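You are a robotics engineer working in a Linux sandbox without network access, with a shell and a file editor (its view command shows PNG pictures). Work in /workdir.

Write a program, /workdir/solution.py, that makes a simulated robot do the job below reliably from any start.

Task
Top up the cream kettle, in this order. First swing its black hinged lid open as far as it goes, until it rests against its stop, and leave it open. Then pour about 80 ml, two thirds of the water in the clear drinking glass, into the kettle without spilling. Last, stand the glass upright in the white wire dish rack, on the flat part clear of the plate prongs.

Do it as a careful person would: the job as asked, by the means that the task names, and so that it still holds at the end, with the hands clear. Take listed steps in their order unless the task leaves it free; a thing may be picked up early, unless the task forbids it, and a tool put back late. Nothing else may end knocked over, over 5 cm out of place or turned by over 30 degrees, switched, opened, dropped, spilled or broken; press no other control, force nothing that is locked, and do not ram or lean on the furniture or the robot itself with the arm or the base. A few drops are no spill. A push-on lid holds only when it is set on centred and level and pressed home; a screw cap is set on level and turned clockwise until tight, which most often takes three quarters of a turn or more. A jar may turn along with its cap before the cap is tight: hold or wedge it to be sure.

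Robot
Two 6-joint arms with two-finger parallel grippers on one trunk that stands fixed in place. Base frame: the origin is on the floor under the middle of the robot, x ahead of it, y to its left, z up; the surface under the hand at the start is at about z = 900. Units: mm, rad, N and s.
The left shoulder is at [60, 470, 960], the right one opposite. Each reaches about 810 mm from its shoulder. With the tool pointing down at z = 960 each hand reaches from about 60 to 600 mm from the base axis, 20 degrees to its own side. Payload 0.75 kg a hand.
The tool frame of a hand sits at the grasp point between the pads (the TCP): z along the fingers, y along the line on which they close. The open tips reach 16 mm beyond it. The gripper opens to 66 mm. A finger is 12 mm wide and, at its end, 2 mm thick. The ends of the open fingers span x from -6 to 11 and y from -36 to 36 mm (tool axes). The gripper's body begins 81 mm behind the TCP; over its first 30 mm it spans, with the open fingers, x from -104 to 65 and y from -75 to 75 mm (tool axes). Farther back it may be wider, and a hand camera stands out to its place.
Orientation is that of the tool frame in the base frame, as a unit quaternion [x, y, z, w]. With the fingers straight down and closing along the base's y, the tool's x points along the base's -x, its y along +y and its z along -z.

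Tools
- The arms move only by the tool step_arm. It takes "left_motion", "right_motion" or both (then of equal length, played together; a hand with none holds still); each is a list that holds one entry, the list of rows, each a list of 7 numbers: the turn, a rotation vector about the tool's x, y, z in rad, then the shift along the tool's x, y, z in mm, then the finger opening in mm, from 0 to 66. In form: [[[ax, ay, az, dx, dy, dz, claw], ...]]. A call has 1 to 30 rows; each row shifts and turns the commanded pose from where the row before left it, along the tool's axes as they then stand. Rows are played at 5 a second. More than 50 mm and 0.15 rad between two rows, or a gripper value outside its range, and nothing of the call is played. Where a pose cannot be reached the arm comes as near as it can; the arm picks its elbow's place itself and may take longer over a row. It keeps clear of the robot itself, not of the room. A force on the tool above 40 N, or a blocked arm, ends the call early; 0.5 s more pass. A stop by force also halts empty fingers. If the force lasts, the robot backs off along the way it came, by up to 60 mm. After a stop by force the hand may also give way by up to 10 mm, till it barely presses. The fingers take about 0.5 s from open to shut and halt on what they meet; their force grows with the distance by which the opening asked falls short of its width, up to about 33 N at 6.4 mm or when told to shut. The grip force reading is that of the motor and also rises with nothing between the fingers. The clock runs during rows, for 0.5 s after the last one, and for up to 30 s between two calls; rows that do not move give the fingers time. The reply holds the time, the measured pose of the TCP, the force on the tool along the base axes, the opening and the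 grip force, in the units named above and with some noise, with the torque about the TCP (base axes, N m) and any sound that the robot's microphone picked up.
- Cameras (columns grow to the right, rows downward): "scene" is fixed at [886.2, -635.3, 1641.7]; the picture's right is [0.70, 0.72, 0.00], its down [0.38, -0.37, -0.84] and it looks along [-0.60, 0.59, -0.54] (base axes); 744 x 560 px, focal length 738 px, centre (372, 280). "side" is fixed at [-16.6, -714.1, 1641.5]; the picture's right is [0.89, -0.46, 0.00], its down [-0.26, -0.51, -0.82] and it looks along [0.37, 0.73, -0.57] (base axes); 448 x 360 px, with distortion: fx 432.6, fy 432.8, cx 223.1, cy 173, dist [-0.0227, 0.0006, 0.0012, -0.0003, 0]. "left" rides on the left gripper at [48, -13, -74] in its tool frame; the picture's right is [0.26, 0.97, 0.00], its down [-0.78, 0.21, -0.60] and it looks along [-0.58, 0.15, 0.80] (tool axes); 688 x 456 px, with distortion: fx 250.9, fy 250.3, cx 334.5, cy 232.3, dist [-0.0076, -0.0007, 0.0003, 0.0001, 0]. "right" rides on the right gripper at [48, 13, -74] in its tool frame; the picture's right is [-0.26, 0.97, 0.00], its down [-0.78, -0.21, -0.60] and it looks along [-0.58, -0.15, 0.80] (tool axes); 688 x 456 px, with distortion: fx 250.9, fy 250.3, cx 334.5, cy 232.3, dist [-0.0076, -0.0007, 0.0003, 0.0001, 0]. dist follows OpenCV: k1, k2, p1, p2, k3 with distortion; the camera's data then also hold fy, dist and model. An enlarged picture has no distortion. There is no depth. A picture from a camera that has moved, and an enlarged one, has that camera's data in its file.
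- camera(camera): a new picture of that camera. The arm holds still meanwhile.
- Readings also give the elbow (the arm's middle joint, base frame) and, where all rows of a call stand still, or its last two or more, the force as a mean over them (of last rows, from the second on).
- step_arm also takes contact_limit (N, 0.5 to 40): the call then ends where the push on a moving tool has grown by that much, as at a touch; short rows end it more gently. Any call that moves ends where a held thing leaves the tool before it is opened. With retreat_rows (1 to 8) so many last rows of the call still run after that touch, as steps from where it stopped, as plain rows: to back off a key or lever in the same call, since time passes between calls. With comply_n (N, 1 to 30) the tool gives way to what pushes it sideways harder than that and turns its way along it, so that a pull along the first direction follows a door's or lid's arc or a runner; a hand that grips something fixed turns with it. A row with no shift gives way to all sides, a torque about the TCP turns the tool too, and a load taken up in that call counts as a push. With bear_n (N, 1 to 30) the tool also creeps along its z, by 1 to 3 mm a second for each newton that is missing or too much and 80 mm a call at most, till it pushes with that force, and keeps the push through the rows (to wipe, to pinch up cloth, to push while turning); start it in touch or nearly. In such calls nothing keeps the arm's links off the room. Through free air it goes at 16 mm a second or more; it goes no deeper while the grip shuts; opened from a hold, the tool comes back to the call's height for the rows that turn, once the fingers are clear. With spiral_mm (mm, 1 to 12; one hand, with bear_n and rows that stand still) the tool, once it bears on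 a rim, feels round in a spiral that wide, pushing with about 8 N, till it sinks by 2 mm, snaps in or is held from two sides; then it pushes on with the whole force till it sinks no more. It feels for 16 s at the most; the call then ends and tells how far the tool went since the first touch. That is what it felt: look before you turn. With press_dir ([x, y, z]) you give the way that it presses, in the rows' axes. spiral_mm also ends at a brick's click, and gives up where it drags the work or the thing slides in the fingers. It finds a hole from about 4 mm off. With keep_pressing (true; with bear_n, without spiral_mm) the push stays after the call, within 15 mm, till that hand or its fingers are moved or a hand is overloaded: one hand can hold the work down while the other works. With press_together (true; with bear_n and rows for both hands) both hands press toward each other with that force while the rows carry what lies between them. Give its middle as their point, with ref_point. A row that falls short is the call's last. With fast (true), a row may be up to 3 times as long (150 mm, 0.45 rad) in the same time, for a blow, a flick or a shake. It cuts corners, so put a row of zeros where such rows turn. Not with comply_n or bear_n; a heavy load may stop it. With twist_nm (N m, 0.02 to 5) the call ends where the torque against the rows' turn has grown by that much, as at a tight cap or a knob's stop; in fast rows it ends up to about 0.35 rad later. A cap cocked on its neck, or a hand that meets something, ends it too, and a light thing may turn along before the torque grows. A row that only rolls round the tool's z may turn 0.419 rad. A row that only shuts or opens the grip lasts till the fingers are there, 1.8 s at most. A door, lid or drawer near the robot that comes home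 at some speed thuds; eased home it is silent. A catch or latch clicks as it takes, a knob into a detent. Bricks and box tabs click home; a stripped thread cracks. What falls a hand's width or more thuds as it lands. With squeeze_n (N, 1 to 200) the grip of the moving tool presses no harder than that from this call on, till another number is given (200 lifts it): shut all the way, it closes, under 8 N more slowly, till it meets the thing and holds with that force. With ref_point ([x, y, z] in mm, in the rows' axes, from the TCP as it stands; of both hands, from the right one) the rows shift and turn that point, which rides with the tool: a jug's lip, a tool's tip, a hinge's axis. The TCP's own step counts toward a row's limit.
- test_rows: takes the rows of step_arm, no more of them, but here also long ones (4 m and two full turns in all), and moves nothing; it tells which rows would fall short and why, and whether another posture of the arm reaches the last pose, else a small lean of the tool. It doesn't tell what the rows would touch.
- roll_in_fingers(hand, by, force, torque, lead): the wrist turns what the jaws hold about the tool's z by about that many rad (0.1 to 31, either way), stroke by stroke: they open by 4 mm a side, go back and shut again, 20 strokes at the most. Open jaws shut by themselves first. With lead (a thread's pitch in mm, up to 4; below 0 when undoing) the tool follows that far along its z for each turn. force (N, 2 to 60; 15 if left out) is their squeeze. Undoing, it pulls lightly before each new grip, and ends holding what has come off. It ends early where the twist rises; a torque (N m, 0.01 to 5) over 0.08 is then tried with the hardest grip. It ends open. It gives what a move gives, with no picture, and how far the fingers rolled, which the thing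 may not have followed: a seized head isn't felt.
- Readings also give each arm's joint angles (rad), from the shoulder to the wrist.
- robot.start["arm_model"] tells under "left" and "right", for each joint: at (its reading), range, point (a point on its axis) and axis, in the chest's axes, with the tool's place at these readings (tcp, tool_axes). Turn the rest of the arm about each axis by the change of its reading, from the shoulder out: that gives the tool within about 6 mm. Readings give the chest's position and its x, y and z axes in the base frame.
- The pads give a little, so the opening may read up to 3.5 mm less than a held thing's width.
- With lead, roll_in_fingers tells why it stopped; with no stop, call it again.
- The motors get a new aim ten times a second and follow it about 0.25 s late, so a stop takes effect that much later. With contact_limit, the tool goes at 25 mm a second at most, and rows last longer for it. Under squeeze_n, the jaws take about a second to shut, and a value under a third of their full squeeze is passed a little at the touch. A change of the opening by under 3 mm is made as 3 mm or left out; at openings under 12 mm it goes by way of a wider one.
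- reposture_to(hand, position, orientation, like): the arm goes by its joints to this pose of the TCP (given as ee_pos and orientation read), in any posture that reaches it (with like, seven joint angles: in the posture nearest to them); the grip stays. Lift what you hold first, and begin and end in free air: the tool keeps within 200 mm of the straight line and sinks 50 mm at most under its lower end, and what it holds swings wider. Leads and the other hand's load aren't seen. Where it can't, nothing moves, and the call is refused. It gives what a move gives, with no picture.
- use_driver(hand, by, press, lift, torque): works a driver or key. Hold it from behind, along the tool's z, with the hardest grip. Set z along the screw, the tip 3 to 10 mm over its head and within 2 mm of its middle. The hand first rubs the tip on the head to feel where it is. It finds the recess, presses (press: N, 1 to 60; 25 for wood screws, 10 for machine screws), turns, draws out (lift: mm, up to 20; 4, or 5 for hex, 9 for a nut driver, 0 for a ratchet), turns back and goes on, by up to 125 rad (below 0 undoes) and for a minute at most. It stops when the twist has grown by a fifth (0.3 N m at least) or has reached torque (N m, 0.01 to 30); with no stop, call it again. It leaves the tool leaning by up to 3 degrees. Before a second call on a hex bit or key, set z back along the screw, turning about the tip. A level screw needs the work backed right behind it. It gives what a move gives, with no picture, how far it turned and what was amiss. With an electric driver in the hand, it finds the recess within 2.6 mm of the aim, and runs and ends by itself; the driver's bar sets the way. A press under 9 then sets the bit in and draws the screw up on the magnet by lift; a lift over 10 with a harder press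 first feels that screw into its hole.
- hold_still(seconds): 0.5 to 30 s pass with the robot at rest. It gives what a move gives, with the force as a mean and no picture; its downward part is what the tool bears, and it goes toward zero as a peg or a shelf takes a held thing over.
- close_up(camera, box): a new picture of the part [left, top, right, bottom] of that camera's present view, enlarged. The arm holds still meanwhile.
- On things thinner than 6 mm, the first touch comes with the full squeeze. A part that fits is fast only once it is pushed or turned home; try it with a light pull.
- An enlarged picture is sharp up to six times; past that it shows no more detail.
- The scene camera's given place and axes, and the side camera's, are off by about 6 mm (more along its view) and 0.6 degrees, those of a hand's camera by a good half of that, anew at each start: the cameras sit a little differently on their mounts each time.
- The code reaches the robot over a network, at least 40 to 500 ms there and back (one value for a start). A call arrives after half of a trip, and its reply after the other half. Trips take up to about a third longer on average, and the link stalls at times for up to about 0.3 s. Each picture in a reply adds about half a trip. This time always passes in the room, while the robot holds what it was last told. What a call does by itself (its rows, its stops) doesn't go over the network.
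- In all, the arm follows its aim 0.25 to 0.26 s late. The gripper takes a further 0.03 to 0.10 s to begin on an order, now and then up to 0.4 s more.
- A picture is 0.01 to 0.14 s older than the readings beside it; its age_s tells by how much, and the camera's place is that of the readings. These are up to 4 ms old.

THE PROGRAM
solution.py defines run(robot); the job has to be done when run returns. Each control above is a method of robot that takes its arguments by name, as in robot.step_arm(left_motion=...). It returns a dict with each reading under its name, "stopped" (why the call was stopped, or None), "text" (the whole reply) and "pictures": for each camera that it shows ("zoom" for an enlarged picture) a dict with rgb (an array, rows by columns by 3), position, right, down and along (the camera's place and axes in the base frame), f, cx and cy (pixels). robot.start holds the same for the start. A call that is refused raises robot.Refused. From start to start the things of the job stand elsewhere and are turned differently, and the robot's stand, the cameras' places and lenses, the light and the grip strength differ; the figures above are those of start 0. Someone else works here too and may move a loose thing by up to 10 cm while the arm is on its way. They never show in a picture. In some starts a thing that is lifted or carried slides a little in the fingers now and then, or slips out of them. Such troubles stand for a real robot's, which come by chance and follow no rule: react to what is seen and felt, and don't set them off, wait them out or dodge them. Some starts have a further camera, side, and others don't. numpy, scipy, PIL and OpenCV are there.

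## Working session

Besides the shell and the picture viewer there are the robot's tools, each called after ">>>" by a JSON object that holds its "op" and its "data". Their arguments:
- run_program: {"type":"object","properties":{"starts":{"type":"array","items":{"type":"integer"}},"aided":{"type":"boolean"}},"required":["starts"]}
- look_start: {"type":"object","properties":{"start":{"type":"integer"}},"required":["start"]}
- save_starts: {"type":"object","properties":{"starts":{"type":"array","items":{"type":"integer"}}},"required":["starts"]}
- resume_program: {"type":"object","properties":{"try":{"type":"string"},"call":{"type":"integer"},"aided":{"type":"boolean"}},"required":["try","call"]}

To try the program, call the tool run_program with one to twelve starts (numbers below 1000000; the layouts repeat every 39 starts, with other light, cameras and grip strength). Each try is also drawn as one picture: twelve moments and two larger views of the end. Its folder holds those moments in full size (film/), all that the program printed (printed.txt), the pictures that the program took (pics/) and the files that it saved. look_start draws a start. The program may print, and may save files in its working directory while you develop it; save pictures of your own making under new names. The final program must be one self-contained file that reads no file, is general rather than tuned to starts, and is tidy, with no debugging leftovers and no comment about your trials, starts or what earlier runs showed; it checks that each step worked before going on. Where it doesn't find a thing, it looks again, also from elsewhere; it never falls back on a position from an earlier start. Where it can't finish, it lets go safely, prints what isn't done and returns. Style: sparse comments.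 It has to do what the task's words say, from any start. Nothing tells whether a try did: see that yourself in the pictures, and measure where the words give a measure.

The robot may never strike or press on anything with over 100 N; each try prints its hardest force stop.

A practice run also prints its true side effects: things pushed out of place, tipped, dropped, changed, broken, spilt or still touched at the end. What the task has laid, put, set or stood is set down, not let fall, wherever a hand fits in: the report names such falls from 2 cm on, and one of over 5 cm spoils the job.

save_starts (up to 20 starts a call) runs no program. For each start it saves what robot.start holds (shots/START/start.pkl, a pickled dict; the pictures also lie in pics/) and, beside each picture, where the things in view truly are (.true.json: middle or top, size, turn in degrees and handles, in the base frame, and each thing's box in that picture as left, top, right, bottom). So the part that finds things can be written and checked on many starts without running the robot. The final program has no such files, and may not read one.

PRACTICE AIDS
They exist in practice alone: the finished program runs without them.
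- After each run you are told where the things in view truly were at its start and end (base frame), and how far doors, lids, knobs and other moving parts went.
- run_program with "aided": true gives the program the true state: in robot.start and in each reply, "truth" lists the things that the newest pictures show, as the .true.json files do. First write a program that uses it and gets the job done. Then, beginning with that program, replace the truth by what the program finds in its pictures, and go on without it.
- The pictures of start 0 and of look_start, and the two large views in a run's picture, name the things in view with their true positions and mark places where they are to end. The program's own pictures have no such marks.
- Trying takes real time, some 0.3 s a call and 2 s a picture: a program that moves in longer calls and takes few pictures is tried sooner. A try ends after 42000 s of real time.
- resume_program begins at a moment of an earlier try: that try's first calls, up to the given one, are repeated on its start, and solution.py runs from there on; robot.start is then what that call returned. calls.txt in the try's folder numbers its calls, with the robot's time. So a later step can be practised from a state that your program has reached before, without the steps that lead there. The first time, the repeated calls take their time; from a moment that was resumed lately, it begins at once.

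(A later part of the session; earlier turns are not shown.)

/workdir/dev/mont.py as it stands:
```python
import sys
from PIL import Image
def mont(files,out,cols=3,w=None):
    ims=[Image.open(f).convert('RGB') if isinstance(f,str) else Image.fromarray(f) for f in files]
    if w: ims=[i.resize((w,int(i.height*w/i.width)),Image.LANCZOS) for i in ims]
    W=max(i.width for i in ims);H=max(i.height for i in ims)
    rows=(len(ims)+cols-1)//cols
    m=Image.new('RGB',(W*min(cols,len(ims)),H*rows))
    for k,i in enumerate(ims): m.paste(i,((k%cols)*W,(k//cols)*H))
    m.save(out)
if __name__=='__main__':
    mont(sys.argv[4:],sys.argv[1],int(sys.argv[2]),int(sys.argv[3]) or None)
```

```bash
cd /workdir/runs; grep -v "  see" 021_start23/log.txt | cut -c1-230 | sed -n 8,75p
```

```text
[ 15   38] study_kettle -> None cpu 5 K [-2. -5.] 0 lid -0.00 0 G [-3.7 -4.6] [442.0, 344.0, 956.0] 0
[ 15   38] find rack kettle glass -> None cpu 14 K [-2. -5.] 0 lid -0.00 0 G [-3.7 -4.6] [442.0, 344.0, 956.0] 0
[ 15   38] bare_spots -> 147 cpu 0
[ 15   38] plan_opening -> (17, 'left', np.float64(0.3)) cpu 0
[ 26   65] press_on right 36 -> True cpu 0 K [-2. -4.] 0 lid -0.00 0 G [-4.2 -4.2] [442.0, 344.0, 956.0] 0
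[ 27   67] bear right -> (array([ -0.,  -0., -22.]), array([ 345.9, -183.8, 1109.5])) cpu 0
[ 34   79] grip left -> 22.80 cpu 0 K [-3. -2.] 0 lid -0.00 0 G [-4.2 -4.2] [442.0, 344.0, 956.0] 0
[ 35   80] bear left -> (array([-0.5,  1.3,  6.9]), array([ 331.8, -145.6, 1138.7])) cpu 0
[ 36   81] bear left -> (array([-0.7,  1.7,  9.3]), array([ 331.8, -145.6, 1138.9])) cpu 0
[ 37   82] bear left -> (array([-0.9,  2.2, 11.8]), array([ 333. , -145.3, 1142.9])) cpu 0
[ 38   83] bear left -> (array([-1.1,  2.6, 14.2]), array([ 333.3, -145.7, 1143.8])) cpu 0
[ 39   84] bear left -> (array([-1.3,  3.1, 16.7]), array([ 334.1, -143.9, 1156.4])) cpu 0
[ 50  102] REPLY stopped in row 4 (left hand): the force on the tool passed its limit at 40 N (the readings are from after the stop); the commanded pose is now the measured one
[ 50  102] pull_knob TROUBLE the left arm was stopped (stopped in row 4 (left hand): the force on the tool passed its limit at 40 N (the readings are from after the stop); the commanded pose is now the measured one)
[ 51  103] resync left -> None cpu 0
[ 53  106] grip left -> 38.00 cpu 0 K [ 4. -9.] 2 lid 81.70 82 G [-4.2 -4.2] [442.0, 344.0, 956.0] 0
[ 55  110] resync right -> None cpu 0
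[ 59  124] swing_lid TROUBLE the left arm was stopped (stopped in row 4 (left hand): the force on the tool passed its limit at 40 N (the readings are from after the stop); the commanded pose is now the measured one)
[ 61  132] grip right -> 66.10 cpu 0 K [ 4. -9.] 2 lid 81.70 82 G [-4.2 -4.2] [442.0, 344.0, 956.0] 0
[ 62  134] grip left -> 66.10 cpu 0 K [ 4. -9.] 2 lid 81.70 82 G [-4.2 -4.2] [442.0, 344.0, 956.0] 0
[ 65  140] read_lid -> None cpu 0 K [-1. -5.] 0 lid 81.70 81 G [-4.2 -4.2] [442.0, 344.0, 956.0] 0
[ 65  140] review_lid -> None cpu 1 K [-1. -5.] 0 lid 81.70 81 G [-4.2 -4.2] [442.0, 344.0, 956.0] 0
[ 66  147] regroup -> None cpu 1 K [-1. -5.] 0 lid 81.70 81 G [-4.2 -4.2] [442.0, 344.0, 956.0] 0
[ 72  150] bare_spots -> 152 cpu 0
[ 72  150] water_level -> [74.25, 0.83] cpu 0
[ 72  150] water_level -> [73.75, 0.87] cpu 0
[ 72  150] water -> 119.28 cpu 1 K [-2. -5.] 0 lid 81.70 81 G [-4.  -3.1] [442.0, 344.0, 956.0] 0
[ 72  150] grip_options left -> [] cpu 1
[ 72  150] grip_options right -> [9, 8, 8, 10] cpu 1
[ 72  150] plan_spot -> (np.float64(25.37054551576172), array([290., 100., 900.])) cpu 5
[ 78  160] bare_spots -> 141 cpu 0
[ 87  174] grip left -> 56.20 cpu 0 K [-2. -5.] 0 lid 81.70 81 G [-3.3 -2.5] [441.0, 343.0, 956.0] 0
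[ 91  177] check_hold left -> 1.68 cpu 6 K [-2. -5.] 0 lid 81.70 81 H [-3.7 -4.3 -0.3] tilt 0 0.60 [ 0.7 -0.2] [ 1.4 -0.  -1. ]
[ 91  177] lift left -> True cpu 6 K [-2. -5.] 0 lid 81.70 81 H [-3.7 -4.3 -0.3] tilt 0 0.60 [ 0.7 -0.2] [ 1.4 -0.  -1. ]
[ 93  177] take left -> None cpu 7 K [-2. -5.] 0 lid 81.70 81 H [-3.6 -4.4 -3.3] tilt 0 0.60 [ 0.7 -0.3] [ 1.4 -0.  -1. ]
[ 93  177] plan_spot -> (np.float64(25.371515454360534), array([290., 100., 900.])) cpu 5
[ 97  191] check_hold left -> 1.24 cpu 4 K [-2. -5.] 0 lid 81.70 81 H [-4.8 -3.3 -0.8] tilt 0 0.50 [ 0.5 -0.6] [-0.3  0.1 -1.2]
[101  201] check_hold left -> 1.31 cpu 5 K [-1. -5.] 0 lid 81.70 81 H [-3.4 -3.8 -1.1] tilt 0 0.40 [ 0.3 -0.6] [ 0.1  0.  -1.3]
[106  208] check_hold left -> 1.67 cpu 5 K [-1. -5.] 0 lid 81.70 81 H [-3.7 -3.6 -0.9] tilt 0 0.10 [ 0.1 -0.6] [-0.7  0.1 -1.5]
[111  220] press_on left 55 -> True cpu 0 K [-1. -5.] 0 lid 81.70 81 H [-2.9 -3.8 -3.1] tilt 0 1.20 [ 0.1 -0.6] [-0.7  0.1 -1.5]
[113  223] grip left -> 66.10 cpu 0 K [-1. -5.] 0 lid 81.70 81 G [-2.9 -3.8] [294.0, 102.0, 956.0] 0
[113  223] drop_hold left -> None cpu 0 K [-1. -5.] 0 lid 81.70 81 G [-2.9 -3.8] [294.0, 102.0, 956.0] 0
[114  226] set_down left -> None cpu 19 K [-1. -5.] 0 lid 81.70 81 G [-2.9 -3.8] [294.0, 102.0, 956.0] 0
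[122  242] bare_spots -> 121 cpu 0
[132  261] grip right -> 57.40 cpu 0 K [-2. -4.] 0 lid 81.70 81 G [-2.6 -4.3] [294.0, 102.0, 956.0] 0
[136  263] check_hold right -> 3.42 cpu 5 K [-2. -5.] 0 lid 81.70 81 H [-1.5 -3.4 -1.6] tilt 0 0.40 [-0.5 -0. ] [ 2.  -0.2 -2.7]
[136  263] lift right -> True cpu 5 K [-2. -5.] 0 lid 81.70 81 H [-1.5 -3.4 -1.6] tilt 0 0.40 [-0.5 -0. ] [ 2.  -0.2 -2.7]
[138  263] take right -> None cpu 8 K [-2. -5.] 0 lid 81.70 81 H [-2.4 -3.4 -4.6] tilt 0 0.40 [-0.5 -0. ] [ 2.  -0.2 -2.7]
[138  263] fetch -> right cpu 41 K [-2. -5.] 0 lid 81.70 81 H [-2.4 -3.4 -4.6] tilt 0 0.40 [-0.5 -0. ] [ 2.  -0.2 -2.7]
[138  263] plan_pour right -> [(8, 45, 8)] cpu 0
[139  273] REPLY heard: thud | stopped in row 10 (right hand): the held thing left the tool; the commanded pose is now the measured one
[139  273] pour TROUBLE the right arm was stopped (stopped in row 10 (right hand): the held thing left the tool; the commanded pose is now the measured one)
[140  274] resync right -> None cpu 0
[141  276] grip right -> 0.00 cpu 0 K [-2. -5.] 0 lid 81.70 81 H [-121.9  -93.4  189.7] tilt 85 0.50 [-0.5 -0. ] [ 2.  -0.2 -2.7]
[144  282] grip right -> 66.10 cpu 0 K [-2. -5.] 0 lid 81.70 81 G [-121.8  -94.7] [367.0, 148.0, 930.0] 85
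[144  282] drop_hold right -> None cpu 0 K [-2. -5.] 0 lid 81.70 81 G [-121.8  -94.7] [367.0, 148.0, 930.0] 85
[146  292] regroup -> None cpu 0 K [-2. -5.] 0 lid 81.70 81 G [-121.8  -94.7] [367.0, 148.0, 930.0] 85
[147  293] resync left -> None cpu 0
[154  305] located glass 0 -> False cpu 1
[156  305] located glass 0 -> False cpu 0
[158  305] located glass 0 -> False cpu 0
[160  305] located glass 0 -> False cpu 0
[162  305] located glass 0 -> False cpu 0
[165  318] located glass 0 -> False cpu 2
[167  318] located glass 0 -> False cpu 1
[169  318] located glass 0 -> True cpu 1
[169  318] find glass -> None cpu 8 K [-2. -5.] 0 lid 81.70 81 G [110.1 184.2] [367.0, 148.0, 930.0] 85
[177  336] located glass 0 -> False cpu 1
```

```bash
cd /workdir; cat dev/lg.py; cat dev/slip.py | head -30; cd dev; python lg.py 021_start31 right 136 146; python lg.py 021_start23 right 131 141; grep -n "^14[2-5] \|^13[89] " ../runs/021_start31/calls.txt | cut -c1-300; grep -l "left the tool" ../runs/*/log.txt
```

```text
import sys,pickle,numpy as np,glob
np.set_printoptions(precision=1,suppress=True,linewidth=220)
ns={}
exec(''.join(open(f).read() for f in sorted(glob.glob('/workdir/src/*.py'))),ns)
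globals().update(ns)
run_,side,a,b=sys.argv[1],sys.argv[2],int(sys.argv[3]),int(sys.argv[4])
LOG,V=pickle.load(open(f'/workdir/runs/{run_}/log.pkl','rb'))
for c,k,kw,d,g in LOG:
    if a<=c<=b:
        cmd,trim,slack,p,o,f,w=d[side]
        T=shift(p);T[:3,:3]=Rotation.from_quat(o).as_matrix()
        print(c,kw[:5],'pos',np.array(p),'cmd-pos',cmd[:3,3]-p,'F',np.array(f),'w',w,'q',np.degrees(inverse(side,T)).round(),'dq',np.degrees(inverse(side,cmd)-inverse(side,T)), 'other F',np.array(d[OTHER[side]][5]))
from S import *
for f in sorted(sum([glob.glob(f'/workdir/runs/{a}_*/log.pkl') for a in sys.argv[1:]],[])):
    L=pickle.load(open(f,'rb'))[0]; out=[]
    for side in SHOULDER:
        prev=None; lastg=None
        for e in L:
            c,k,kw,d,g=e[:5]; cmd,trim,slack,p,o,F,w=d[side]
            if g is None: continue
            fresh=g is not lastg; lastg=g
            T=shift(p);T[:3,:3]=Rotation.from_quat(o).as_matrix()
            rel=place(inv(T),np.array([g['centre']]))[0]
            if 52<w<61 and norm(rel)<70:
                if prev is None: out.append(f'\n   {side[0]}{c} pitch{np.degrees(np.arcsin(-T[2,2])):.0f} h{p[2]-g["centre"][2]+56:.0f} w{w}')
                elif fresh and norm(rel-prev)>4.5: out.append(f'[{c} {(rel-prev).round()} z{g["centre"][2]-956:.0f} t{g["tilt"]} w{w}]')
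                if fresh or prev is None: prev=rel
            elif prev is not None:
                if w<52: out.append(f'LOST {c}')
                prev=None
    print(f.split('/')[-2],*out)
136 right pos [356.4 130.  958.7] cmd-pos [-0.4  0.3 21.6] F [ 0.6  3.9 -0.6] w 65.9 q [ 76.  43.  68. -81.  44. 101.] dq [ 0.1 -1.8 -0.1 -0.3  0.1  0.2] other F [ 4.  -0.6  1.3]
137 right pos [356.4 130.  958.7] cmd-pos [-0.4  0.3 21.6] F [-0.4  5.3  0.1] w 57.6 q [ 76.  43.  68. -81.  44. 101.] dq [ 0.1 -1.8 -0.1 -0.3  0.1  0.2] other F [ 3.3 -0.2  0.7]
138 right pos [354.9 128.4 989.5] cmd-pos [-1.4 -0.3 46.8] F [  0.7  -0.2 -10.3] w 57.6 q [ 76.  41.  66. -76.  46.  94.] dq [ 0.1 -3.5 -0.8 -0.5 -0.  -0.1] other F [ 3.4 -0.4  1.6]
144 right pos [ 285.    68.8 1092. ] cmd-pos [-30.5 -35.3  67.7] F [ 0.3 -3.5 -1.6] w 0.0 q [ 82.  20.  81. -72.  52.  90.] dq [  3.4 -10.    2.2   3.7   4.5  -5.7] other F [ 4.6 -0.8  7. ]
145 hand pos [ 285.7   68.9 1093.2] cmd-pos [-0.7 -0.1 -1.2] F [ 0.1  0.3 -1.7] w 0.0 q [ 82.  20.  81. -72.  52.  90.] dq [ 0.  -0.   0.1  0.3 -0.1 -0.1] other F [ 5.  -1.1  6.8]
146 right pos [ 285.6   69.  1093.8] cmd-pos [-1.4 -2.9 18.8] F [ 0.9 -2.9 -3. ] w 0.0 q [ 82.  20.  81. -73.  52.  90.] dq [ 0.1 -1.7 -0.2 -0.3 -0.2 -0. ] other F [ 4.  -1.9  5.8]
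131 right pos [295.9  99.1 956.5] cmd-pos [ 0.2  1.1 19.7] F [-0.4 -3.6 -1.6] w 66.1 q [ 83.  38.  78. -81.  54. 109.] dq [ 0.  -1.6 -0.4 -0.2  0.1  0.1] other F [ 4.5 -0.5  2. ]
132 right pos [295.9  99.1 956.6] cmd-pos [ 0.2  1.1 19.6] F [0.7 6.1 0. ] w 57.4 q [ 83.  38.  78. -81.  54. 109.] dq [ 0.  -1.6 -0.3 -0.2  0.   0. ] other F [ 3.2 -0.3  1.4]
133 right pos [295.8 100.7 987.8] cmd-pos [ 1.2 -1.9 42.3] F [  2.   2. -11.] w 57.4 q [ 83.  35.  76. -78.  55. 104.] dq [-0.  -3.4 -0.8 -0.4  0.6 -0.1] other F [ 3.3 -1.2  2.4]
139 right pos [ 247.2   57.1 1120.9] cmd-pos [-16.2 -21.9  63.9] F [-0.9 -2.9 -1.4] w 0.0 q [ 87.  15.  83. -70.  56.  88.] dq [ 1.6 -7.1 -1.2  3.1  1.5 -6.2] other F [2.1 1.6 2.4]
140 hand pos [ 247.2   57.2 1121.1] cmd-pos [ 0.  -0.1 -0.2] F [ 0.3 -9.3 -7.4] w 0.0 q [ 87.  15.  83. -70.  56.  88.] dq [-0.  -0.   0.   0.2 -0.   0.1] other F [1.6 1.  2.6]
141 right pos [ 247.2   57.3 1121.9] cmd-pos [ 0.7 -4.3 19.1] F [ 0.3  5.  -1.6] w 0.0 q [ 87.  15.  83. -70.  56.  88.] dq [-0.  -1.7 -0.3 -0.6 -0.1  0.2] other F [1.5 0.6 2.2]
138:138 242.5 s step_arm
139:139 242.5 s close_up
142:142 248.4 s camera
143:143 248.6 s close_up
144:144 252.9 s step_arm
145:145 253.6 s reposture_to
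../runs/017_start13/log.txt
../runs/018_start10/log.txt
../runs/018_start17/log.txt
../runs/018_start20/log.txt
../runs/021_start23/log.txt
../runs/021_start31/log.txt
```

View /workdir/runs/021_start23/film.png

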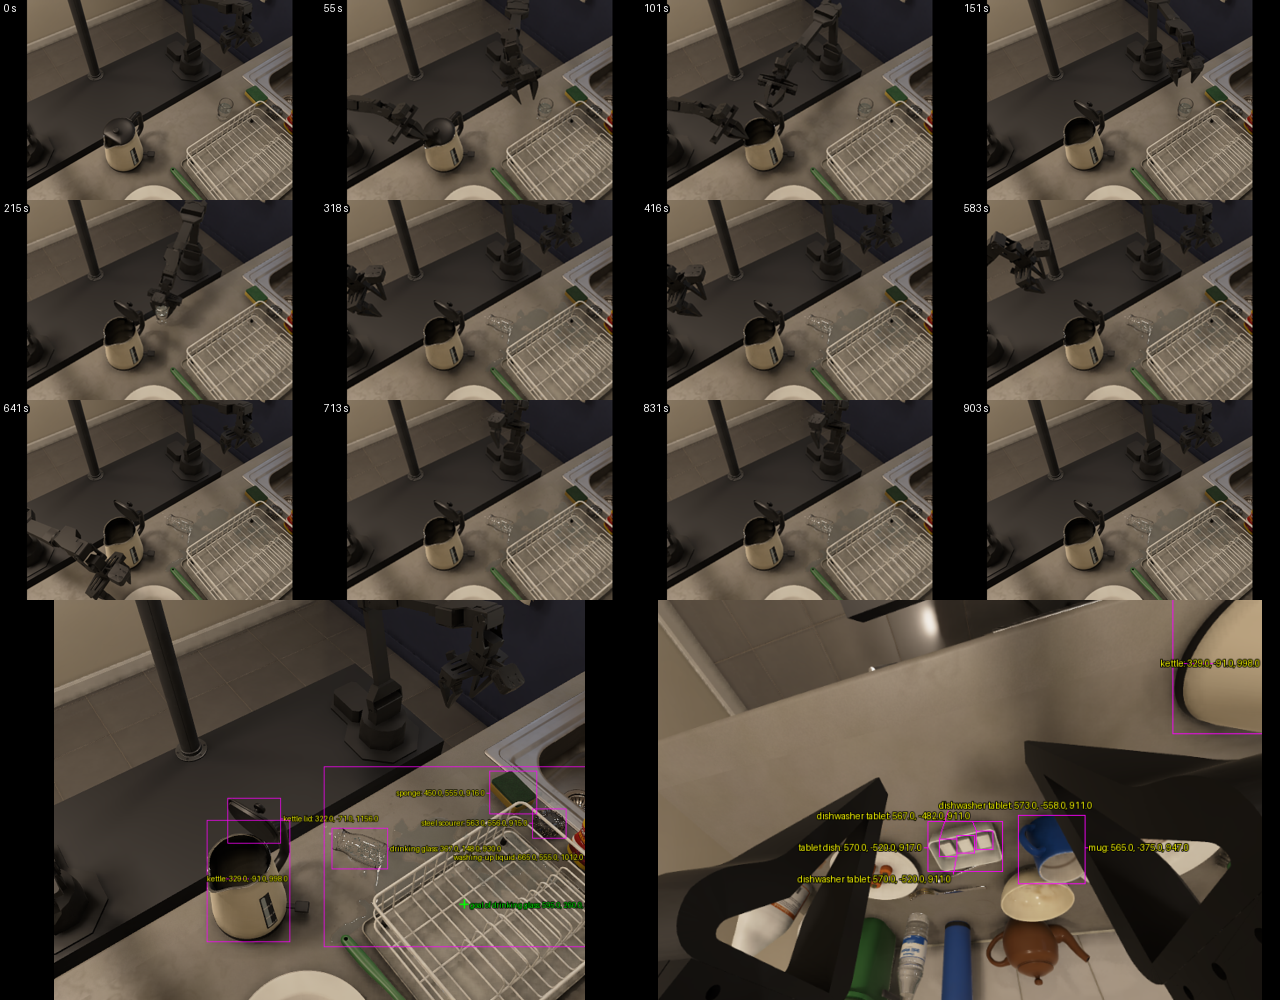

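```bash
cd /workdir/dev; grep -h "left the tool" ../runs/01[78]_*/log.txt | grep REPLY | cut -c1-130; python slip.py 017 018 019 020 021 | grep -B2 -A0 "\[\|LOST" | grep -v "^--" | cut -c1-200; python slip.py 021 | cut -c1-120
```

```text
[ 82  191] REPLY left joints allow a turn about the tool's z of: [3.491, -2.443] | stops so far: 2, the hardest at 40 N | stopped 
[163  388] REPLY left joints allow a turn about the tool's z of: [3.491, -2.443] | stops so far: 3, the hardest at 40 N | stopped 
[198  479] REPLY left joints allow a turn about the tool's z of: [3.491, -2.618] | stops so far: 3, the hardest at 40 N | stopped 
[185  321] REPLY stopped in row 8 (left hand): the held thing left the tool; the commanded pose is now the measured one
[150  296] REPLY stopped in row 9 (left hand): the held thing left the tool; the commanded pose is now the measured one
[147  296] REPLY stopped in row 10 (left hand): the held thing left the tool; the commanded pose is now the measured one
017_start13
017_start17 
   l95 pitch30 h66 w56.5 [96 [22.  0. 16.] z6 t1 w58.1] 
   l126 pitch30 h64 w56.1 [134 [-2. -4. -3.] z156 t1 w56.1] [139 [-7.  0. -4.] z187 t42 w56.1] [147 [ 8. -0.  3.] z155 t4 w55.4] [148 [2. 3. 3.] z197 t3 w55.4] [149 [ 4. -2. -6.] z45 t8 w53.9] 
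   l184 pitch56 h88 w57.9
017_start23 
   l157 pitch49 h91 w58.1 [164 [-5.  1. -4.] z45 t1 w58.1] [165 [ 1. -1. -5.] z46 t2 w58.1] 
   l262 pitch58 h83 w58.5 [269 [-3. -4. -1.] z196 t6 w58.5] [270 [-3.  0. -4.] z154 t16 w58.5] 
   r200 pitch21 h59 w56.2 [208 [5. 3. 4.] z315 t2 w55.5]
017_start28 
   l82 pitch15 h66 w56.0 [106 [-4. -3.  1.] z47 t0 w56.0] 
   l141 pitch53 h94 w57.6
017_start3 
   l136 pitch13 h72 w55.9 [143 [-1. -5. -1.] z315 t1 w55.9] [144 [-1.  1. -7.] z306 t1 w55.2] [159 [6. 1. 5.] z261 t0 w55.2] [160 [6. 3. 2.] z40 t0 w55.2] 
017_start4 
   l161 pitch60 h80 w58.4 
   r96 pitch24 h60 w56.0 [105 [-4.  3. -2.] z335 t1 w56.0] [121 [ 4. -3.  4.] z304 t1 w56.0]
017_start6 
   l89 pitch15 h63 w56.4 [96 [-5.  5.  0.] z303 t1 w56.4] [103 [ 9. -1.  2.] z209 t43 w56.4] [110 [-10.   1.  -4.] z184 t1 w56.4] [113 [ 5. -6.  0.] z45 t1 w56.4] 
   l152 pitch61 h77 w57.6 [160 [ 3. -1.  5.] z157 t15 w57.6]
018_start1 
   l92 pitch34 h52 w56.0 [99 [-5. -6. -0.] z246 t1 w56.0] [100 [ 4.  4. -3.] z155 t2 w55.2] [105 [ 4. -4.  3.] z190 t39 w55.2] [113 [-4.  5. -4.] z157 t1 w55.2] [114 [-2. -4.  1.] z246 t1 w55.2] [115 
   l151 pitch61 h75 w58.8 [158 [9. 5. 6.] z149 t15 w57.2]
018_start10 
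   l87 pitch12 h74 w56.2 [94 [-3. -5. -2.] z260 t2 w55.4] [95 [-2. -6. -4.] z255 t3 w54.7] [109 [ 9.  5. -1.] z204 t0 w54.7] [110 [5. 8. 3.] z46 t0 w54.7] 
   l148 pitch63 h72 w58.7 [149 [ 8. -1. 11.] z18 t1 w58.0] 
   l178 pitch63 h73 w57.6 LOST 185
018_start11 
   l88 pitch31 h61 w55.7 [95 [4. 3. 0.] z145 t1 w55.7] 
   l146 pitch58 h84 w57.4 [153 [-2. -6. -3.] z158 t16 w57.4]
018_start13 
   l87 pitch15 h64 w56.0 [94 [ 5. -1.  1.] z317 t0 w56.0] [95 [ 2.  4. -4.] z313 t0 w56.0] [96 [-5. -5. -3.] z164 t1 w56.0] [102 [11. -1. -2.] z203 t42 w55.3] [110 [-7.  1. -2.] z162 t1 w55.3] [111 [4
   l154 pitch54 h93 w58.3
018_start14 
   l79 pitch16 h62 w55.1 [85 [-6. -7. -1.] z337 t1 w55.1] [86 [13. -4.  2.] z364 t0 w55.1] [87 [5. 6. 3.] z159 t1 w54.8] [92 [-5.  2. -2.] z199 t42 w54.8] [99 [ 4. -2.  2.] z166 t2 w53.9] [100 [-5. -6
   l138 pitch61 h77 w57.7 [145 [ 5.  1. -0.] z197 t7 w57.4] [146 [7. 5. 9.] z148 t15 w57.1]
018_start15 
   l77 pitch32 h59 w56.1 [84 [ 4. -2. -4.] z229 t6 w54.3] [85 [ 5. -2.  0.] z139 t7 w54.3] 
   l135 pitch60 h78 w57.4
018_start16 
   l99 pitch23 h66 w56.1 [107 [-4.  1. -8.] z241 t0 w56.1] [108 [-3.  1. -4.] z151 t1 w56.1] [114 [ 7. -2.  4.] z191 t43 w56.1] [122 [-6.  2. -3.] z153 t1 w56.1] [123 [ 2. -2.  4.] z245 t1 w56.1] [124
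   l162 pitch60 h77 w57.3
018_start17 
   l86 pitch30 h66 w56.3 [98 [-8.  1. -4.] z178 t43 w56.3] [104 [ 8. -0.  3.] z144 t2 w56.3] 
   l144 pitch49 h92 w58.3 LOST 150
   r94 pitch32 h53 w56.4
018_start20 
   l88 pitch34 h53 w56.2 [95 [ 6.  5. -4.] z193 t5 w54.4] [96 [ 9. -2.  2.] z152 t8 w54.4] [101 [-1.  4. -3.] z183 t38 w54.2] [109 [-5.  0. -3.] z151 t2 w54.2] 
   l146 pitch54 h91 w58.0 LOST 147 
   l146 pitch46 h99 w57.6
019_start17 
   l8 pitch66 h54 w56.3 [12 [10.  2. 21.] z166 t2 w58.3] 
   l126 pitch66 h52 w55.2
020_start10 
   l87 pitch12 h73 w56.2 [94 [-2. -4. -3.] z241 t2 w55.1] [98 [-2. -5. -2.] z241 t3 w55.1] [110 [ 5. -0. -0.] z187 t41 w54.4] [116 [3. 7. 2.] z195 t3 w54.4] [117 [5. 6. 3.] z42 t3 w54.4] 
   l155 pitch68 h47 w55.8
020_start17 
   l91 pitch30 h65 w57.2 [102 [-3. -4. -5.] z151 t1 w57.2] [108 [-7. -0. -3.] z187 t42 w57.2] [116 [ 6. -1.  5.] z158 t1 w57.2] [121 [4. 3. 1.] z161 t2 w56.1] 
   l164 pitch56 h85 w58.5
020_start18 
   l87 pitch16 h58 w55.6 [97 [6. 4. 5.] z326 t1 w55.6] [103 [-5.  0. -1.] z213 t43 w55.6] [111 [5. 0. 1.] z183 t0 w55.6] [116 [-5. -3. -4.] z331 t0 w55.6] 
   l156 pitch65 h53 w55.6
020_start20 
   l86 pitch34 h53 w56.2 [98 [ 5. -1.  3.] z154 t1 w56.2] [115 [-7.  1. -4.] z158 t0 w56.0] 
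   l157 pitch59 h57 w56.4
020_start22 
   l84 pitch35 h51 w55.1 [95 [-0. -7.  7.] z141 t1 w55.1] [96 [ 7.  9. 15.] z139 t1 w55.1] [101 [-13.   3.  -8.] z179 t43 w55.1] [108 [15. -4.  9.] z140 t1 w55.1] [113 [ -6.  -7. -17.] z142 t1 w55.1] 
   l151 pitch67 h52 w56.1 [162 [-0. -2. -8.] z157 t14 w56.1]
020_start24 
   l91 pitch20 h72 w56.1 [98 [-3. -5. -1.] z165 t1 w56.1] [102 [-12.  -3.  -8.] z162 t1 w56.1] [103 [-6.  4. -4.] z163 t1 w56.1] [108 [ 4. -1.  3.] z199 t42 w56.1] [114 [-4.  1. -2.] z167 t0 w55.8] [1
   l157 pitch67 h50 w56.1 [168 [4. 2. 3.] z196 t9 w56.1] [169 [0. 3. 3.] z158 t14 w56.1]
020_start25 
   l86 pitch14 h66 w55.4 [93 [-8. -2. -2.] z303 t1 w55.4] [97 [ 9. -7. -2.] z301 t1 w55.4] [98 [5. 4. 2.] z153 t1 w55.4] [114 [-11.   6.  -1.] z308 t1 w55.2] [116 [7. 2. 1.] z44 t1 w55.2] 
   l164 pitch70 h54 w55.8
020_start27 
   l88 pitch13 h71 w56.4 [104 [-8.  2. -3.] z186 t43 w56.4] [111 [ 7. -2.  3.] z156 t0 w56.4] 
   l152 pitch67 h52 w55.9
020_start29 
   l81 pitch31 h62 w55.6 [88 [ 2.  5. -1.] z236 t0 w55.6] [109 [-2. -5. -1.] z40 t4 w54.0] 
   l144 pitch69 h55 w55.6 [155 [-3. -4.  0.] z196 t17 w55.6]
020_start30 
   l112 pitch34 h54 w56.2 [119 [ 6.  2. -3.] z244 t2 w55.6] [123 [5. 4. 3.] z236 t3 w55.4] [124 [7. 0. 2.] z142 t4 w55.4] [135 [4. 0. 3.] z240 t1 w55.3] [139 [-4. -4. -1.] z238 t1 w55.3] 
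   l180 pitch34 h53 w56.0 [191 [4. 3. 0.] z246 t1 w55.4] [209 [-5. -4. -3.] z244 t0 w55.4] 
020_start31
021_start23 
   l87 pitch63 h58 w56.2 [98 [ 4.  3. -2.] z45 t0 w56.2] 
   r132 pitch22 h57 w57.4 LOST 139
   l149 pitch47 h92 w58.0
021_start29 
   l84 pitch31 h61 w55.6 [111 [ 1. -4. -3.] z43 t4 w54.0] 
   l149 pitch69 h54 w55.6 [160 [-3. -4.  1.] z193 t17 w55.0]
021_start31 
   l91 pitch65 h54 w56.3 
   r137 pitch21 h59 w57.6 LOST 144
021_start32 
   l85 pitch30 h46 w55.4 [92 [ 5.  8. -3.] z243 t2 w54.6] [96 [4. 4. 5.] z242 t1 w54.6] [97 [ 8. -1.  2.] z151 t1 w54.6] [102 [5. 6. 4.] z193 t43 w54.6] [110 [-6. -5. -4.] z153 t2 w53.8] [115 [-9. -5.
   l156 pitch62 h59 w55.8 [167 [-2. -5. -4.] z198 t11 w55.0] [168 [-0. -3. -4.] z160 t16 w55.0]
021_start33 
   l88 pitch18 h57 w55.4 [95 [-1.  9. -1.] z304 t0 w55.4] [99 [5. 0. 9.] z303 t1 w55.4] [100 [12.  0.  7.] z305 t1 w55.4] [107 [-9. -1. -1.] z187 t42 w55.4] [115 [10.  1.  2.] z157 t1 w55.4] [120 [-14
   l162 pitch69 h55 w56.1
021_start34 
   l89 pitch15 h63 w55.2 [118 [-5.  0. -3.] z306 t1 w55.1] 
   l160 pitch65 h55 w55.6
021_start35 
   l94 pitch17 h58 w56.0 [101 [-2.  4.  1.] z204 t1 w56.0] [111 [4. 0. 3.] z200 t41 w56.0] [117 [-5. -0. -2.] z172 t0 w56.0] [123 [ 1. -4. -1.] z42 t1 w56.0] 
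   l162 pitch64 h54 w56.0
021_start36 
   l87 pitch25 h57 w56.1 [110 [ 2.  0. -4.] z201 t41 w54.2] 
   l153 pitch64 h55 w55.5 [154 [ 4. -0. 18.] z17 t13 w57.4] 
   l188 pitch64 h54 w55.5
021_start37 
   l96 pitch31 h59 w55.3 [107 [-5. -0. -4.] z155 t0 w55.3] [112 [ 1.  2. -4.] z191 t42 w54.6] 
   l165 pitch67 h50 w55.3
021_start38 
   l94 pitch15 h66 w55.9 [101 [-7.  2. -1.] z267 t1 w55.9] [105 [  1. -10.   5.] z266 t0 w55.9] [106 [-1.  3.  7.] z179 t1 w55.9] [112 [-13.   2.  -3.] z212 t41 w55.9] [120 [13. -3.  4.] z185 t2 w55.5
   l86 pitch66 h52 w55.5 
   l203 pitch66 h52 w56.1 
   r131 pitch14 h64 w55.8 [143 [-7.  7. -7.] z360 t1 w55.8] [150 [5. 1. 3.] z174 t43 w55.8] [157 [-6.  0. -3.] z143 t1 w55.8] [162 [ 8. -7.  9.] z317 t1 w55.5] [163 [-4. -6. -0.] z47 t1 w55.5]
021_start23 
   l87 pitch63 h58 w56.2 [98 [ 4.  3. -2.] z45 t0 w56.2] 
   r132 pitch22 h57 w57.4 LOST 139
021_start28 
   l81 pitch15 h66 w56.0 
   l149 pitch47 h92 w58.0
021_start29 
   l84 pitch31 h61 w55.6 [111 [ 1. -4. -3.] z43 t4 w54.0] 
   l149 pitch69 h54 w55.6 [160 [-3. -4.  1.] z193 t17 w55.0]
021_start31 
   l91 pitch65 h54 w56.3 
   r137 pitch21 h59 w57.6 LOST 144
021_start32 
   l85 pitch30 h46 w55.4 [92 [ 5.  8. -3.] z243 t2 w54.6] [96 [4. 4. 5.] z242 t1 w54.6] [97 [ 8. -1.  2.] z151 t1 w54.6]
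   l156 pitch62 h59 w55.8 [167 [-2. -5. -4.] z198 t11 w55.0] [168 [-0. -3. -4.] z160 t16 w55.0]
021_start33 
   l88 pitch18 h57 w55.4 [95 [-1.  9. -1.] z304 t0 w55.4] [99 [5. 0. 9.] z303 t1 w55.4] [100 [12.  0.  7.] z305 t1 w55.4
   l162 pitch69 h55 w56.1
021_start34 
   l89 pitch15 h63 w55.2 [118 [-5.  0. -3.] z306 t1 w55.1] 
   l160 pitch65 h55 w55.6
021_start35 
   l94 pitch17 h58 w56.0 [101 [-2.  4.  1.] z204 t1 w56.0] [111 [4. 0. 3.] z200 t41 w56.0] [117 [-5. -0. -2.] z172 t0 w5
   l162 pitch64 h54 w56.0
021_start36 
   l87 pitch25 h57 w56.1 [110 [ 2.  0. -4.] z201 t41 w54.2] 
   l153 pitch64 h55 w55.5 [154 [ 4. -0. 18.] z17 t13 w57.4] 
   l188 pitch64 h54 w55.5
021_start37 
   l96 pitch31 h59 w55.3 [107 [-5. -0. -4.] z155 t0 w55.3] [112 [ 1.  2. -4.] z191 t42 w54.6] 
   l165 pitch67 h50 w55.3
021_start38 
   l94 pitch15 h66 w55.9 [101 [-7.  2. -1.] z267 t1 w55.9] [105 [  1. -10.   5.] z266 t0 w55.9] [106 [-1.  3.  7.] z179 
   l163 pitch72 h53 w55.9 
   l214 pitch72 h54 w56.6 
   l263 pitch72 h52 w56.2 
   l311 pitch73 h53 w56.6 
   l358 pitch72 h52 w56.6 
   l404 pitch73 h50 w55.5
021_start6 
   l86 pitch66 h52 w55.5 
   l203 pitch66 h52 w56.1 
   r131 pitch14 h64 w55.8 [143 [-7.  7. -7.] z360 t1 w55.8] [150 [5. 1. 3.] z174 t43 w55.8] [157 [-6.  0. -3.] z143 t1 w
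```

```bash
cd /workdir/dev; grep -n "  see\|check_hold\|grip right" ../runs/021_start23/log.txt | awk -F'[][]' '{split($2,a," "); if (a[1]>=128 && a[1]<=140) print}' | cut -c1-150; ls ../runs/021_start23/pics | grep png | sed -n 50,75p | tr '\n' ' '; cat p.py; python lg.py 021_start6 right 130 142;  python lg.py 021_start34 right 80 140 | head -5
```

```text
99:[129  254]   see 51 right still_there rack 0.13! kettle 0.65 glass 0.35 fingers 0.96
100:[132  261] grip right -> 57.40 cpu 0 K [-2. -4.] 0 lid 81.70 81 G [-2.6 -4.3] [294.0, 102.0, 956.0] 0
101:[136  263] check_hold right -> 3.42 cpu 5 K [-2. -5.] 0 lid 81.70 81 H [-1.5 -3.4 -1.6] tilt 0 0.40 [-0.5 -0. ] [ 2.  -0.2 -2.7]
103:[137  263]   see 55 right still_there rack 0.14!
104:[138  263]   see 56 scene* <genexpr> kettle 0.77 lid 0.58
146_scene.png 147_side.png 148_right.png 150_right.png 151_zoom.png 154_right.png 160_zoom.png 161_zoom.png 162_right.png 163_right.png 164_zoom.png 177_left.png 178_zoom.png 179_zoom.png 180_scene.png 182_left.png 183_zoom.png 184_zoom.png 185_zoom.png 186_zoom.png 187_zoom.png 188_zoom.png 189_zoom.png 190_zoom.png 194_right.png 195_zoom.png # usage: p.py run cols width n n n...   (n = picture number in order, from 1)
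import sys,glob; from mont import mont
fs=[f for f in sorted(glob.glob(f'/workdir/runs/{sys.argv[1]}/pics/*.png')) if '/000_' not in f]
mont([fs[int(n)-1] for n in sys.argv[4:]],'/workdir/dev/v.png',int(sys.argv[2]),int(sys.argv[3]))
130 right pos [287.5 185.5 963.6] cmd-pos [-0.   0.7 24.8] F [-0.5  1.1 -1.3] w 66.0 q [ 82.  48.  62. -90.  44. 106.] dq [ 0.  -1.8 -0.3 -0.6  0.   0.4] other F [-1.2 -1.  -0.4]
131 right pos [287.3 185.7 964. ] cmd-pos [ 0.2  0.5 24.4] F [ 0.5  2.  -1.4] w 55.8 q [ 82.  48.  62. -90.  44. 106.] dq [-0.  -1.8 -0.3 -0.5  0.   0.2] other F [-2.1  0.4 -1.6]
132 right pos [287.  186.  995.7] cmd-pos [ 0.1 -2.4 50.7] F [  1.3   2.7 -10.3] w 55.8 q [ 82.  46.  60. -84.  44.  99.] dq [ 0.  -3.6 -0.7 -1.2  0.3  0.6] other F [-1.6 -0.5 -0.3]
138 right pos [ 230.1  120.  1166.8] cmd-pos [ -2.  -11.8  38.6] F [ 1.4  6.3 -8.4] w 55.8 q [ 86.  20.  71. -70.  45.  77.] dq [ 0.1 -3.3 -0.3 -0.9 -0.3  0.7] other F [-1.7  0.  -1. ]
139 right pos [ 197.3   44.2 1320.9] cmd-pos [  0.4 -17.2  25.5] F [-0.8 20.5 11.6] w 55.8 q [ 87.   5.  62. -47.  51.  45.] dq [-0.2 -2.8  0.3 -0.4 -0.8 -0. ] other F [-0.8 -0.4 -1.1]
81 left_ pos [ 299.  -469.8 1163.8] cmd-pos [-2.4 -1.3  4.2] F [3.2 0.1 1.4] w 65.7 q [  0. -20.  90.  -0. 109.   0.] dq [-0.4 -0.8 -0.2  0.1 -0.  -0.5] other F [12.4  1.4 -4.4]
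82 left_ pos [ 298.9 -469.7 1163.8] cmd-pos [-2.3 -1.4  4.2] F [ 4.8 -0.3  1.5] w 65.7 q [  0. -20.  90.  -0. 109.   0.] dq [-0.5 -0.8 -0.2  0.1 -0.  -0.5] other F [14.2 -0.6 -4.3]
83 left_ pos [ 298.9 -469.7 1163.9] cmd-pos [-2.3 -1.4  4.1] F [ 3.4 -1.   1.1] w 65.7 q [  0. -20.  90.  -0. 109.   0.] dq [-0.5 -0.8 -0.2  0.1 -0.  -0.5] other F [-12.5  -1.3  -0.9]
86 left_ pos [ 298.8 -469.8 1164. ] cmd-pos [-2.2 -1.3  4. ] F [3.3 0.7 1.2] w 65.7 q [  0. -20.  90.  -0. 109.   1.] dq [-0.4 -0.7 -0.2  0.1  0.  -0.6] other F [10.8  0.1 -2.6]
87 left_ pos [ 298.7 -469.8 1164.1] cmd-pos [-2.1 -1.3  3.9] F [ 3.8 -0.3  1. ] w 65.7 q [  0. -20.  90.  -0. 109.   1.] dq [-0.4 -0.7 -0.2  0.1  0.  -0.6] other F [ 3.  -0.2  5.7]
```

```bash
cd /workdir/dev; grep "  see\|check_hold\|grip right" ../runs/021_start31/log.txt | awk -F'[][]' '{split($2,a," "); if (a[1]>=133 && a[1]<=144) print}' | cut -c1-150; python - <<'E'
import glob
from mont import mont
a=sorted(glob.glob('/workdir/runs/021_start23/pics/*.png')); print([x.split('/')[-1] for x in a][:60])
E
```

```text
[134  234]   see 51 right still_there rack 0.13! glass 0.37 fingers 0.98
[137  240] grip right -> 57.60 cpu 0 K [ 1. -2.] 0 lid 81.90 81 G [-1.1 -2.1] [341.0, 139.0, 956.0] 0
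[141  242] check_hold right -> 2.62 cpu 6 K [ 0. -2.] 0 lid 81.90 81 H [ 1.3 -1.7 -2.3] tilt 0 0.60 [-0.3 -0.7] [ 1.4 -0.1 -2.2]
[142  242]   see 55 right still_there rack 0.18!
[143  242]   see 56 scene* <genexpr> rack 0.80 kettle 0.88 lid 0.61
['000_left.png', '000_right.png', '000_scene.png', '000_side.png', '001_scene.png', '004_left.png', '007_left.png', '009_left.png', '014_right.png', '017_right.png', '018_zoom.png', '021_right.png', '022_zoom.png', '027_left.png', '039_left.png', '079_zoom.png', '082_left.png', '086_left.png', '087_zoom.png', '088_zoom.png', '089_scene.png', '090_side.png', '093_left.png', '094_zoom.png', '095_zoom.png', '096_scene.png', '097_side.png', '098_left.png', '099_zoom.png', '101_left.png', '103_left.png', '109_zoom.png', '110_zoom.png', '111_left.png', '112_left.png', '114_zoom.png', '116_zoom.png', '117_zoom.png', '118_left.png', '121_zoom.png', '122_zoom.png', '123_left.png', '124_left.png', '126_zoom.png', '127_zoom.png', '128_left.png', '143_right.png', '144_zoom.png', '145_zoom.png', '146_scene.png', '147_side.png', '148_right.png', '150_right.png', '151_zoom.png', '154_right.png', '160_zoom.png', '161_zoom.png', '162_right.png', '163_right.png', '164_zoom.png']
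```

```bash
cd /workdir/dev; python - <<'E'
import glob
from mont import mont
def pics(r): return [f for f in sorted(glob.glob(f'/workdir/runs/{r}/pics/*.png')) if '/000_' not in f]
a=pics('021_start23'); b=pics('021_start31')
mont([a[51],a[52],a[53],b[51],b[52],b[53]],'/workdir/dev/v.png',3,560)
E
```

```text
(no output)
```

View /workdir/dev/v.png

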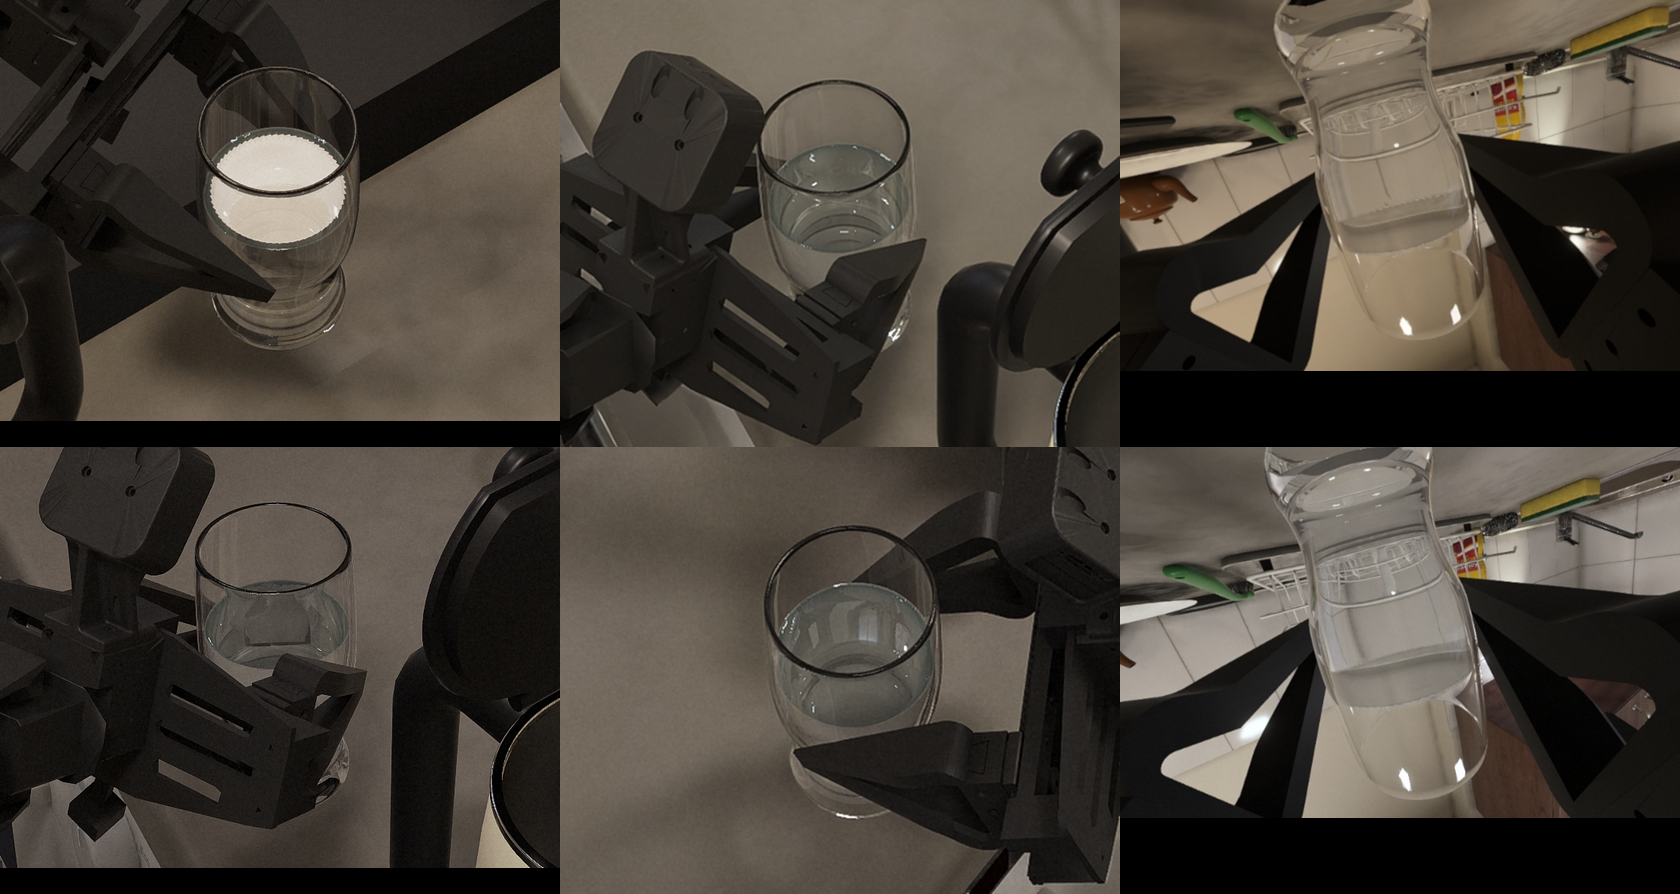

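```bash
cd /workdir/dev; cat res.py; ls *.py | tr '\n' ' '; ls -t x*.py | head -3; cat $(ls -t x*.py | head -1); sed -n 128,146p ../runs/021_start31/calls.txt
```

```text
# usage: res.py RUN picture_number experiment.py [NAME=VALUE ...]: solution.py for resume_program
import sys,pickle,glob,base64,re,zlib,numpy as np
run,n,exp=sys.argv[1],int(sys.argv[2]),sys.argv[3]
LOG,V=pickle.load(open(f'/workdir/runs/{run}/log.pkl','rb'))
w=[v for v in V if v[0]==n][0][5]
call=int(re.search(rf'\[ *(\d+) +\d+\] +see {n} ',open(f'/workdir/runs/{run}/log.txt').read()).group(1))
st=pickle.load(open(f"/workdir/shots/{int(run.split('start')[1])%39}/start.pkl",'rb'))
st={k:v for k,v in st.items() if k.startswith(('left','right','pictures'))}
import json
for c in list(st['pictures']): del st['pictures'][c]
for f in glob.glob(f'/workdir/runs/{run}/pics/000_*.json'):
    if 'true' in f: continue
    import cv2
    p=json.load(open(f)); p['rgb']=cv2.imread(f[:-5]+'.png').shape; st['pictures'][f.split('000_')[1][:-5]]=p
w={k:(v.tolist() if isinstance(v,np.ndarray) else v) for k,v in w.items()}
src=''.join(open(f).read() for f in sorted(glob.glob('/workdir/src/*.py')))+open('/workdir/dev/spy.py').read()
src+=f'''
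ST={st!r}
WD={w!r}
{chr(10).join(sys.argv[4:])}
def _run(robot):
    for p in ST['pictures'].values(): p['rgb']=np.zeros(p['rgb'],np.uint8)
    robot.start=ST; job=Job(robot); job.world.__dict__.update({{k:np.array(v) if isinstance(v,list) else v for k,v in WD.items()}})
    job.read(robot.hold_still(seconds=0.5))
    for s,a in job.arms.items():
        a.command=a.pose; a.claw=0.0 if s==job.world.hand or a.opening<3 else a.opening; a.claw=min(a.claw,66.0); a.payload=0.25*(s==job.world.hand)
    job.spots=[job.world.pose('glass')[:3,3]]
    experiment(job)
'''+open('/workdir/dev/'+exp).read()
open('/workdir/solution.py','w').write(src); print('call',call)
S.py dry.py e1.py e2.py e3.py ed.py err.py errfit.py fingercal.py fit0.py io_.py kcal.py kin.py lag.py lag2.py lag3.py lev.py lg.py lib.py mont.py p.py ph.py ph2.py rackcal.py rect.py res.py slip.py spy.py t.py t1.py t10.py t11.py t12.py t13.py t2.py t3.py t4.py t5.py t6.py t7.py t8.py t9.py tf.py truth.py x1.py x2.py x3.py x4.py x5.py x6.py x6.py
x5.py
x4.py
def experiment(job):
    side='left'; w=job.world
    def rel():
        job.shoot('scene'); g=SPY.truth['drinking glass']; T=job.tool(side)
        return place(inv(T),np.array([g['centre']]))[0], T[2,3]-g['centre'][2]+56, g['tilt'], job.arms[side].opening
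    for k in range(CYCLES):
        try:
            g=np.array(SPY.truth['drinking glass']['centre']); 
            if SPY.truth['drinking glass']['tilt']>20: break
            job.world.reset('glass',g[:2],[1,1]); spot=np.r_[g[:2],900]
            grip,stand=plan_take(job.world,side,spot,[(0,glass_grip(rad(PITCH),H))])[1]; pose=stand@grip
            job.arms[side].claw=OPEN
            if k==0: job.travel(side,job.world.joints(side,pose@shift(-70*EZ)))
            job.still_there('glass',side)
            pose=shift(job.world.pose('glass')[:3,3]-spot)@pose
            job.reach(side,pose,2); job.relax(side); job.grip(side,0.0); job.arms[side].payload=.25
            log('CYCLE',k,*rel())
            job.glide(side,[shift(35*EZ)@pose],SLOW); log(' 35',*rel())
            job.glide(side,[shift(190*EZ)@pose],CARRY); log(' 190',*rel())
            job.glide(side,[shift([0,60,190])@pose,shift(50*EZ)@pose],CARRY); r=rel(); log(' 50',*r)
            job.glide(side,[shift((r[1]-grip[2,3]+6)*EZ)@pose],SLOW); job.press_on(side,-EZ,30)
        except Trouble as e: log('TROUBLE',e,*rel())
        job.arms[side].payload=0; job.relax(side); job.grip(side,OPEN); job.back_off(side,50); job.shoot('scene')
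128 225.9 s camera
129 228.8 s step_arm
130 228.8 s camera
131 229.2 s close_up
132 232.6 s step_arm
133 233.7 s step_arm
134 233.8 s camera
135 237.2 s step_arm
136 238.2 s step_arm
137 239.9 s step_arm
138 242.5 s step_arm
139 242.5 s close_up
140 242.6 s close_up
141 242.7 s camera
142 248.4 s camera
143 248.6 s close_up
144 252.9 s step_arm
145 253.6 s reposture_to
146 255.2 s step_arm
```

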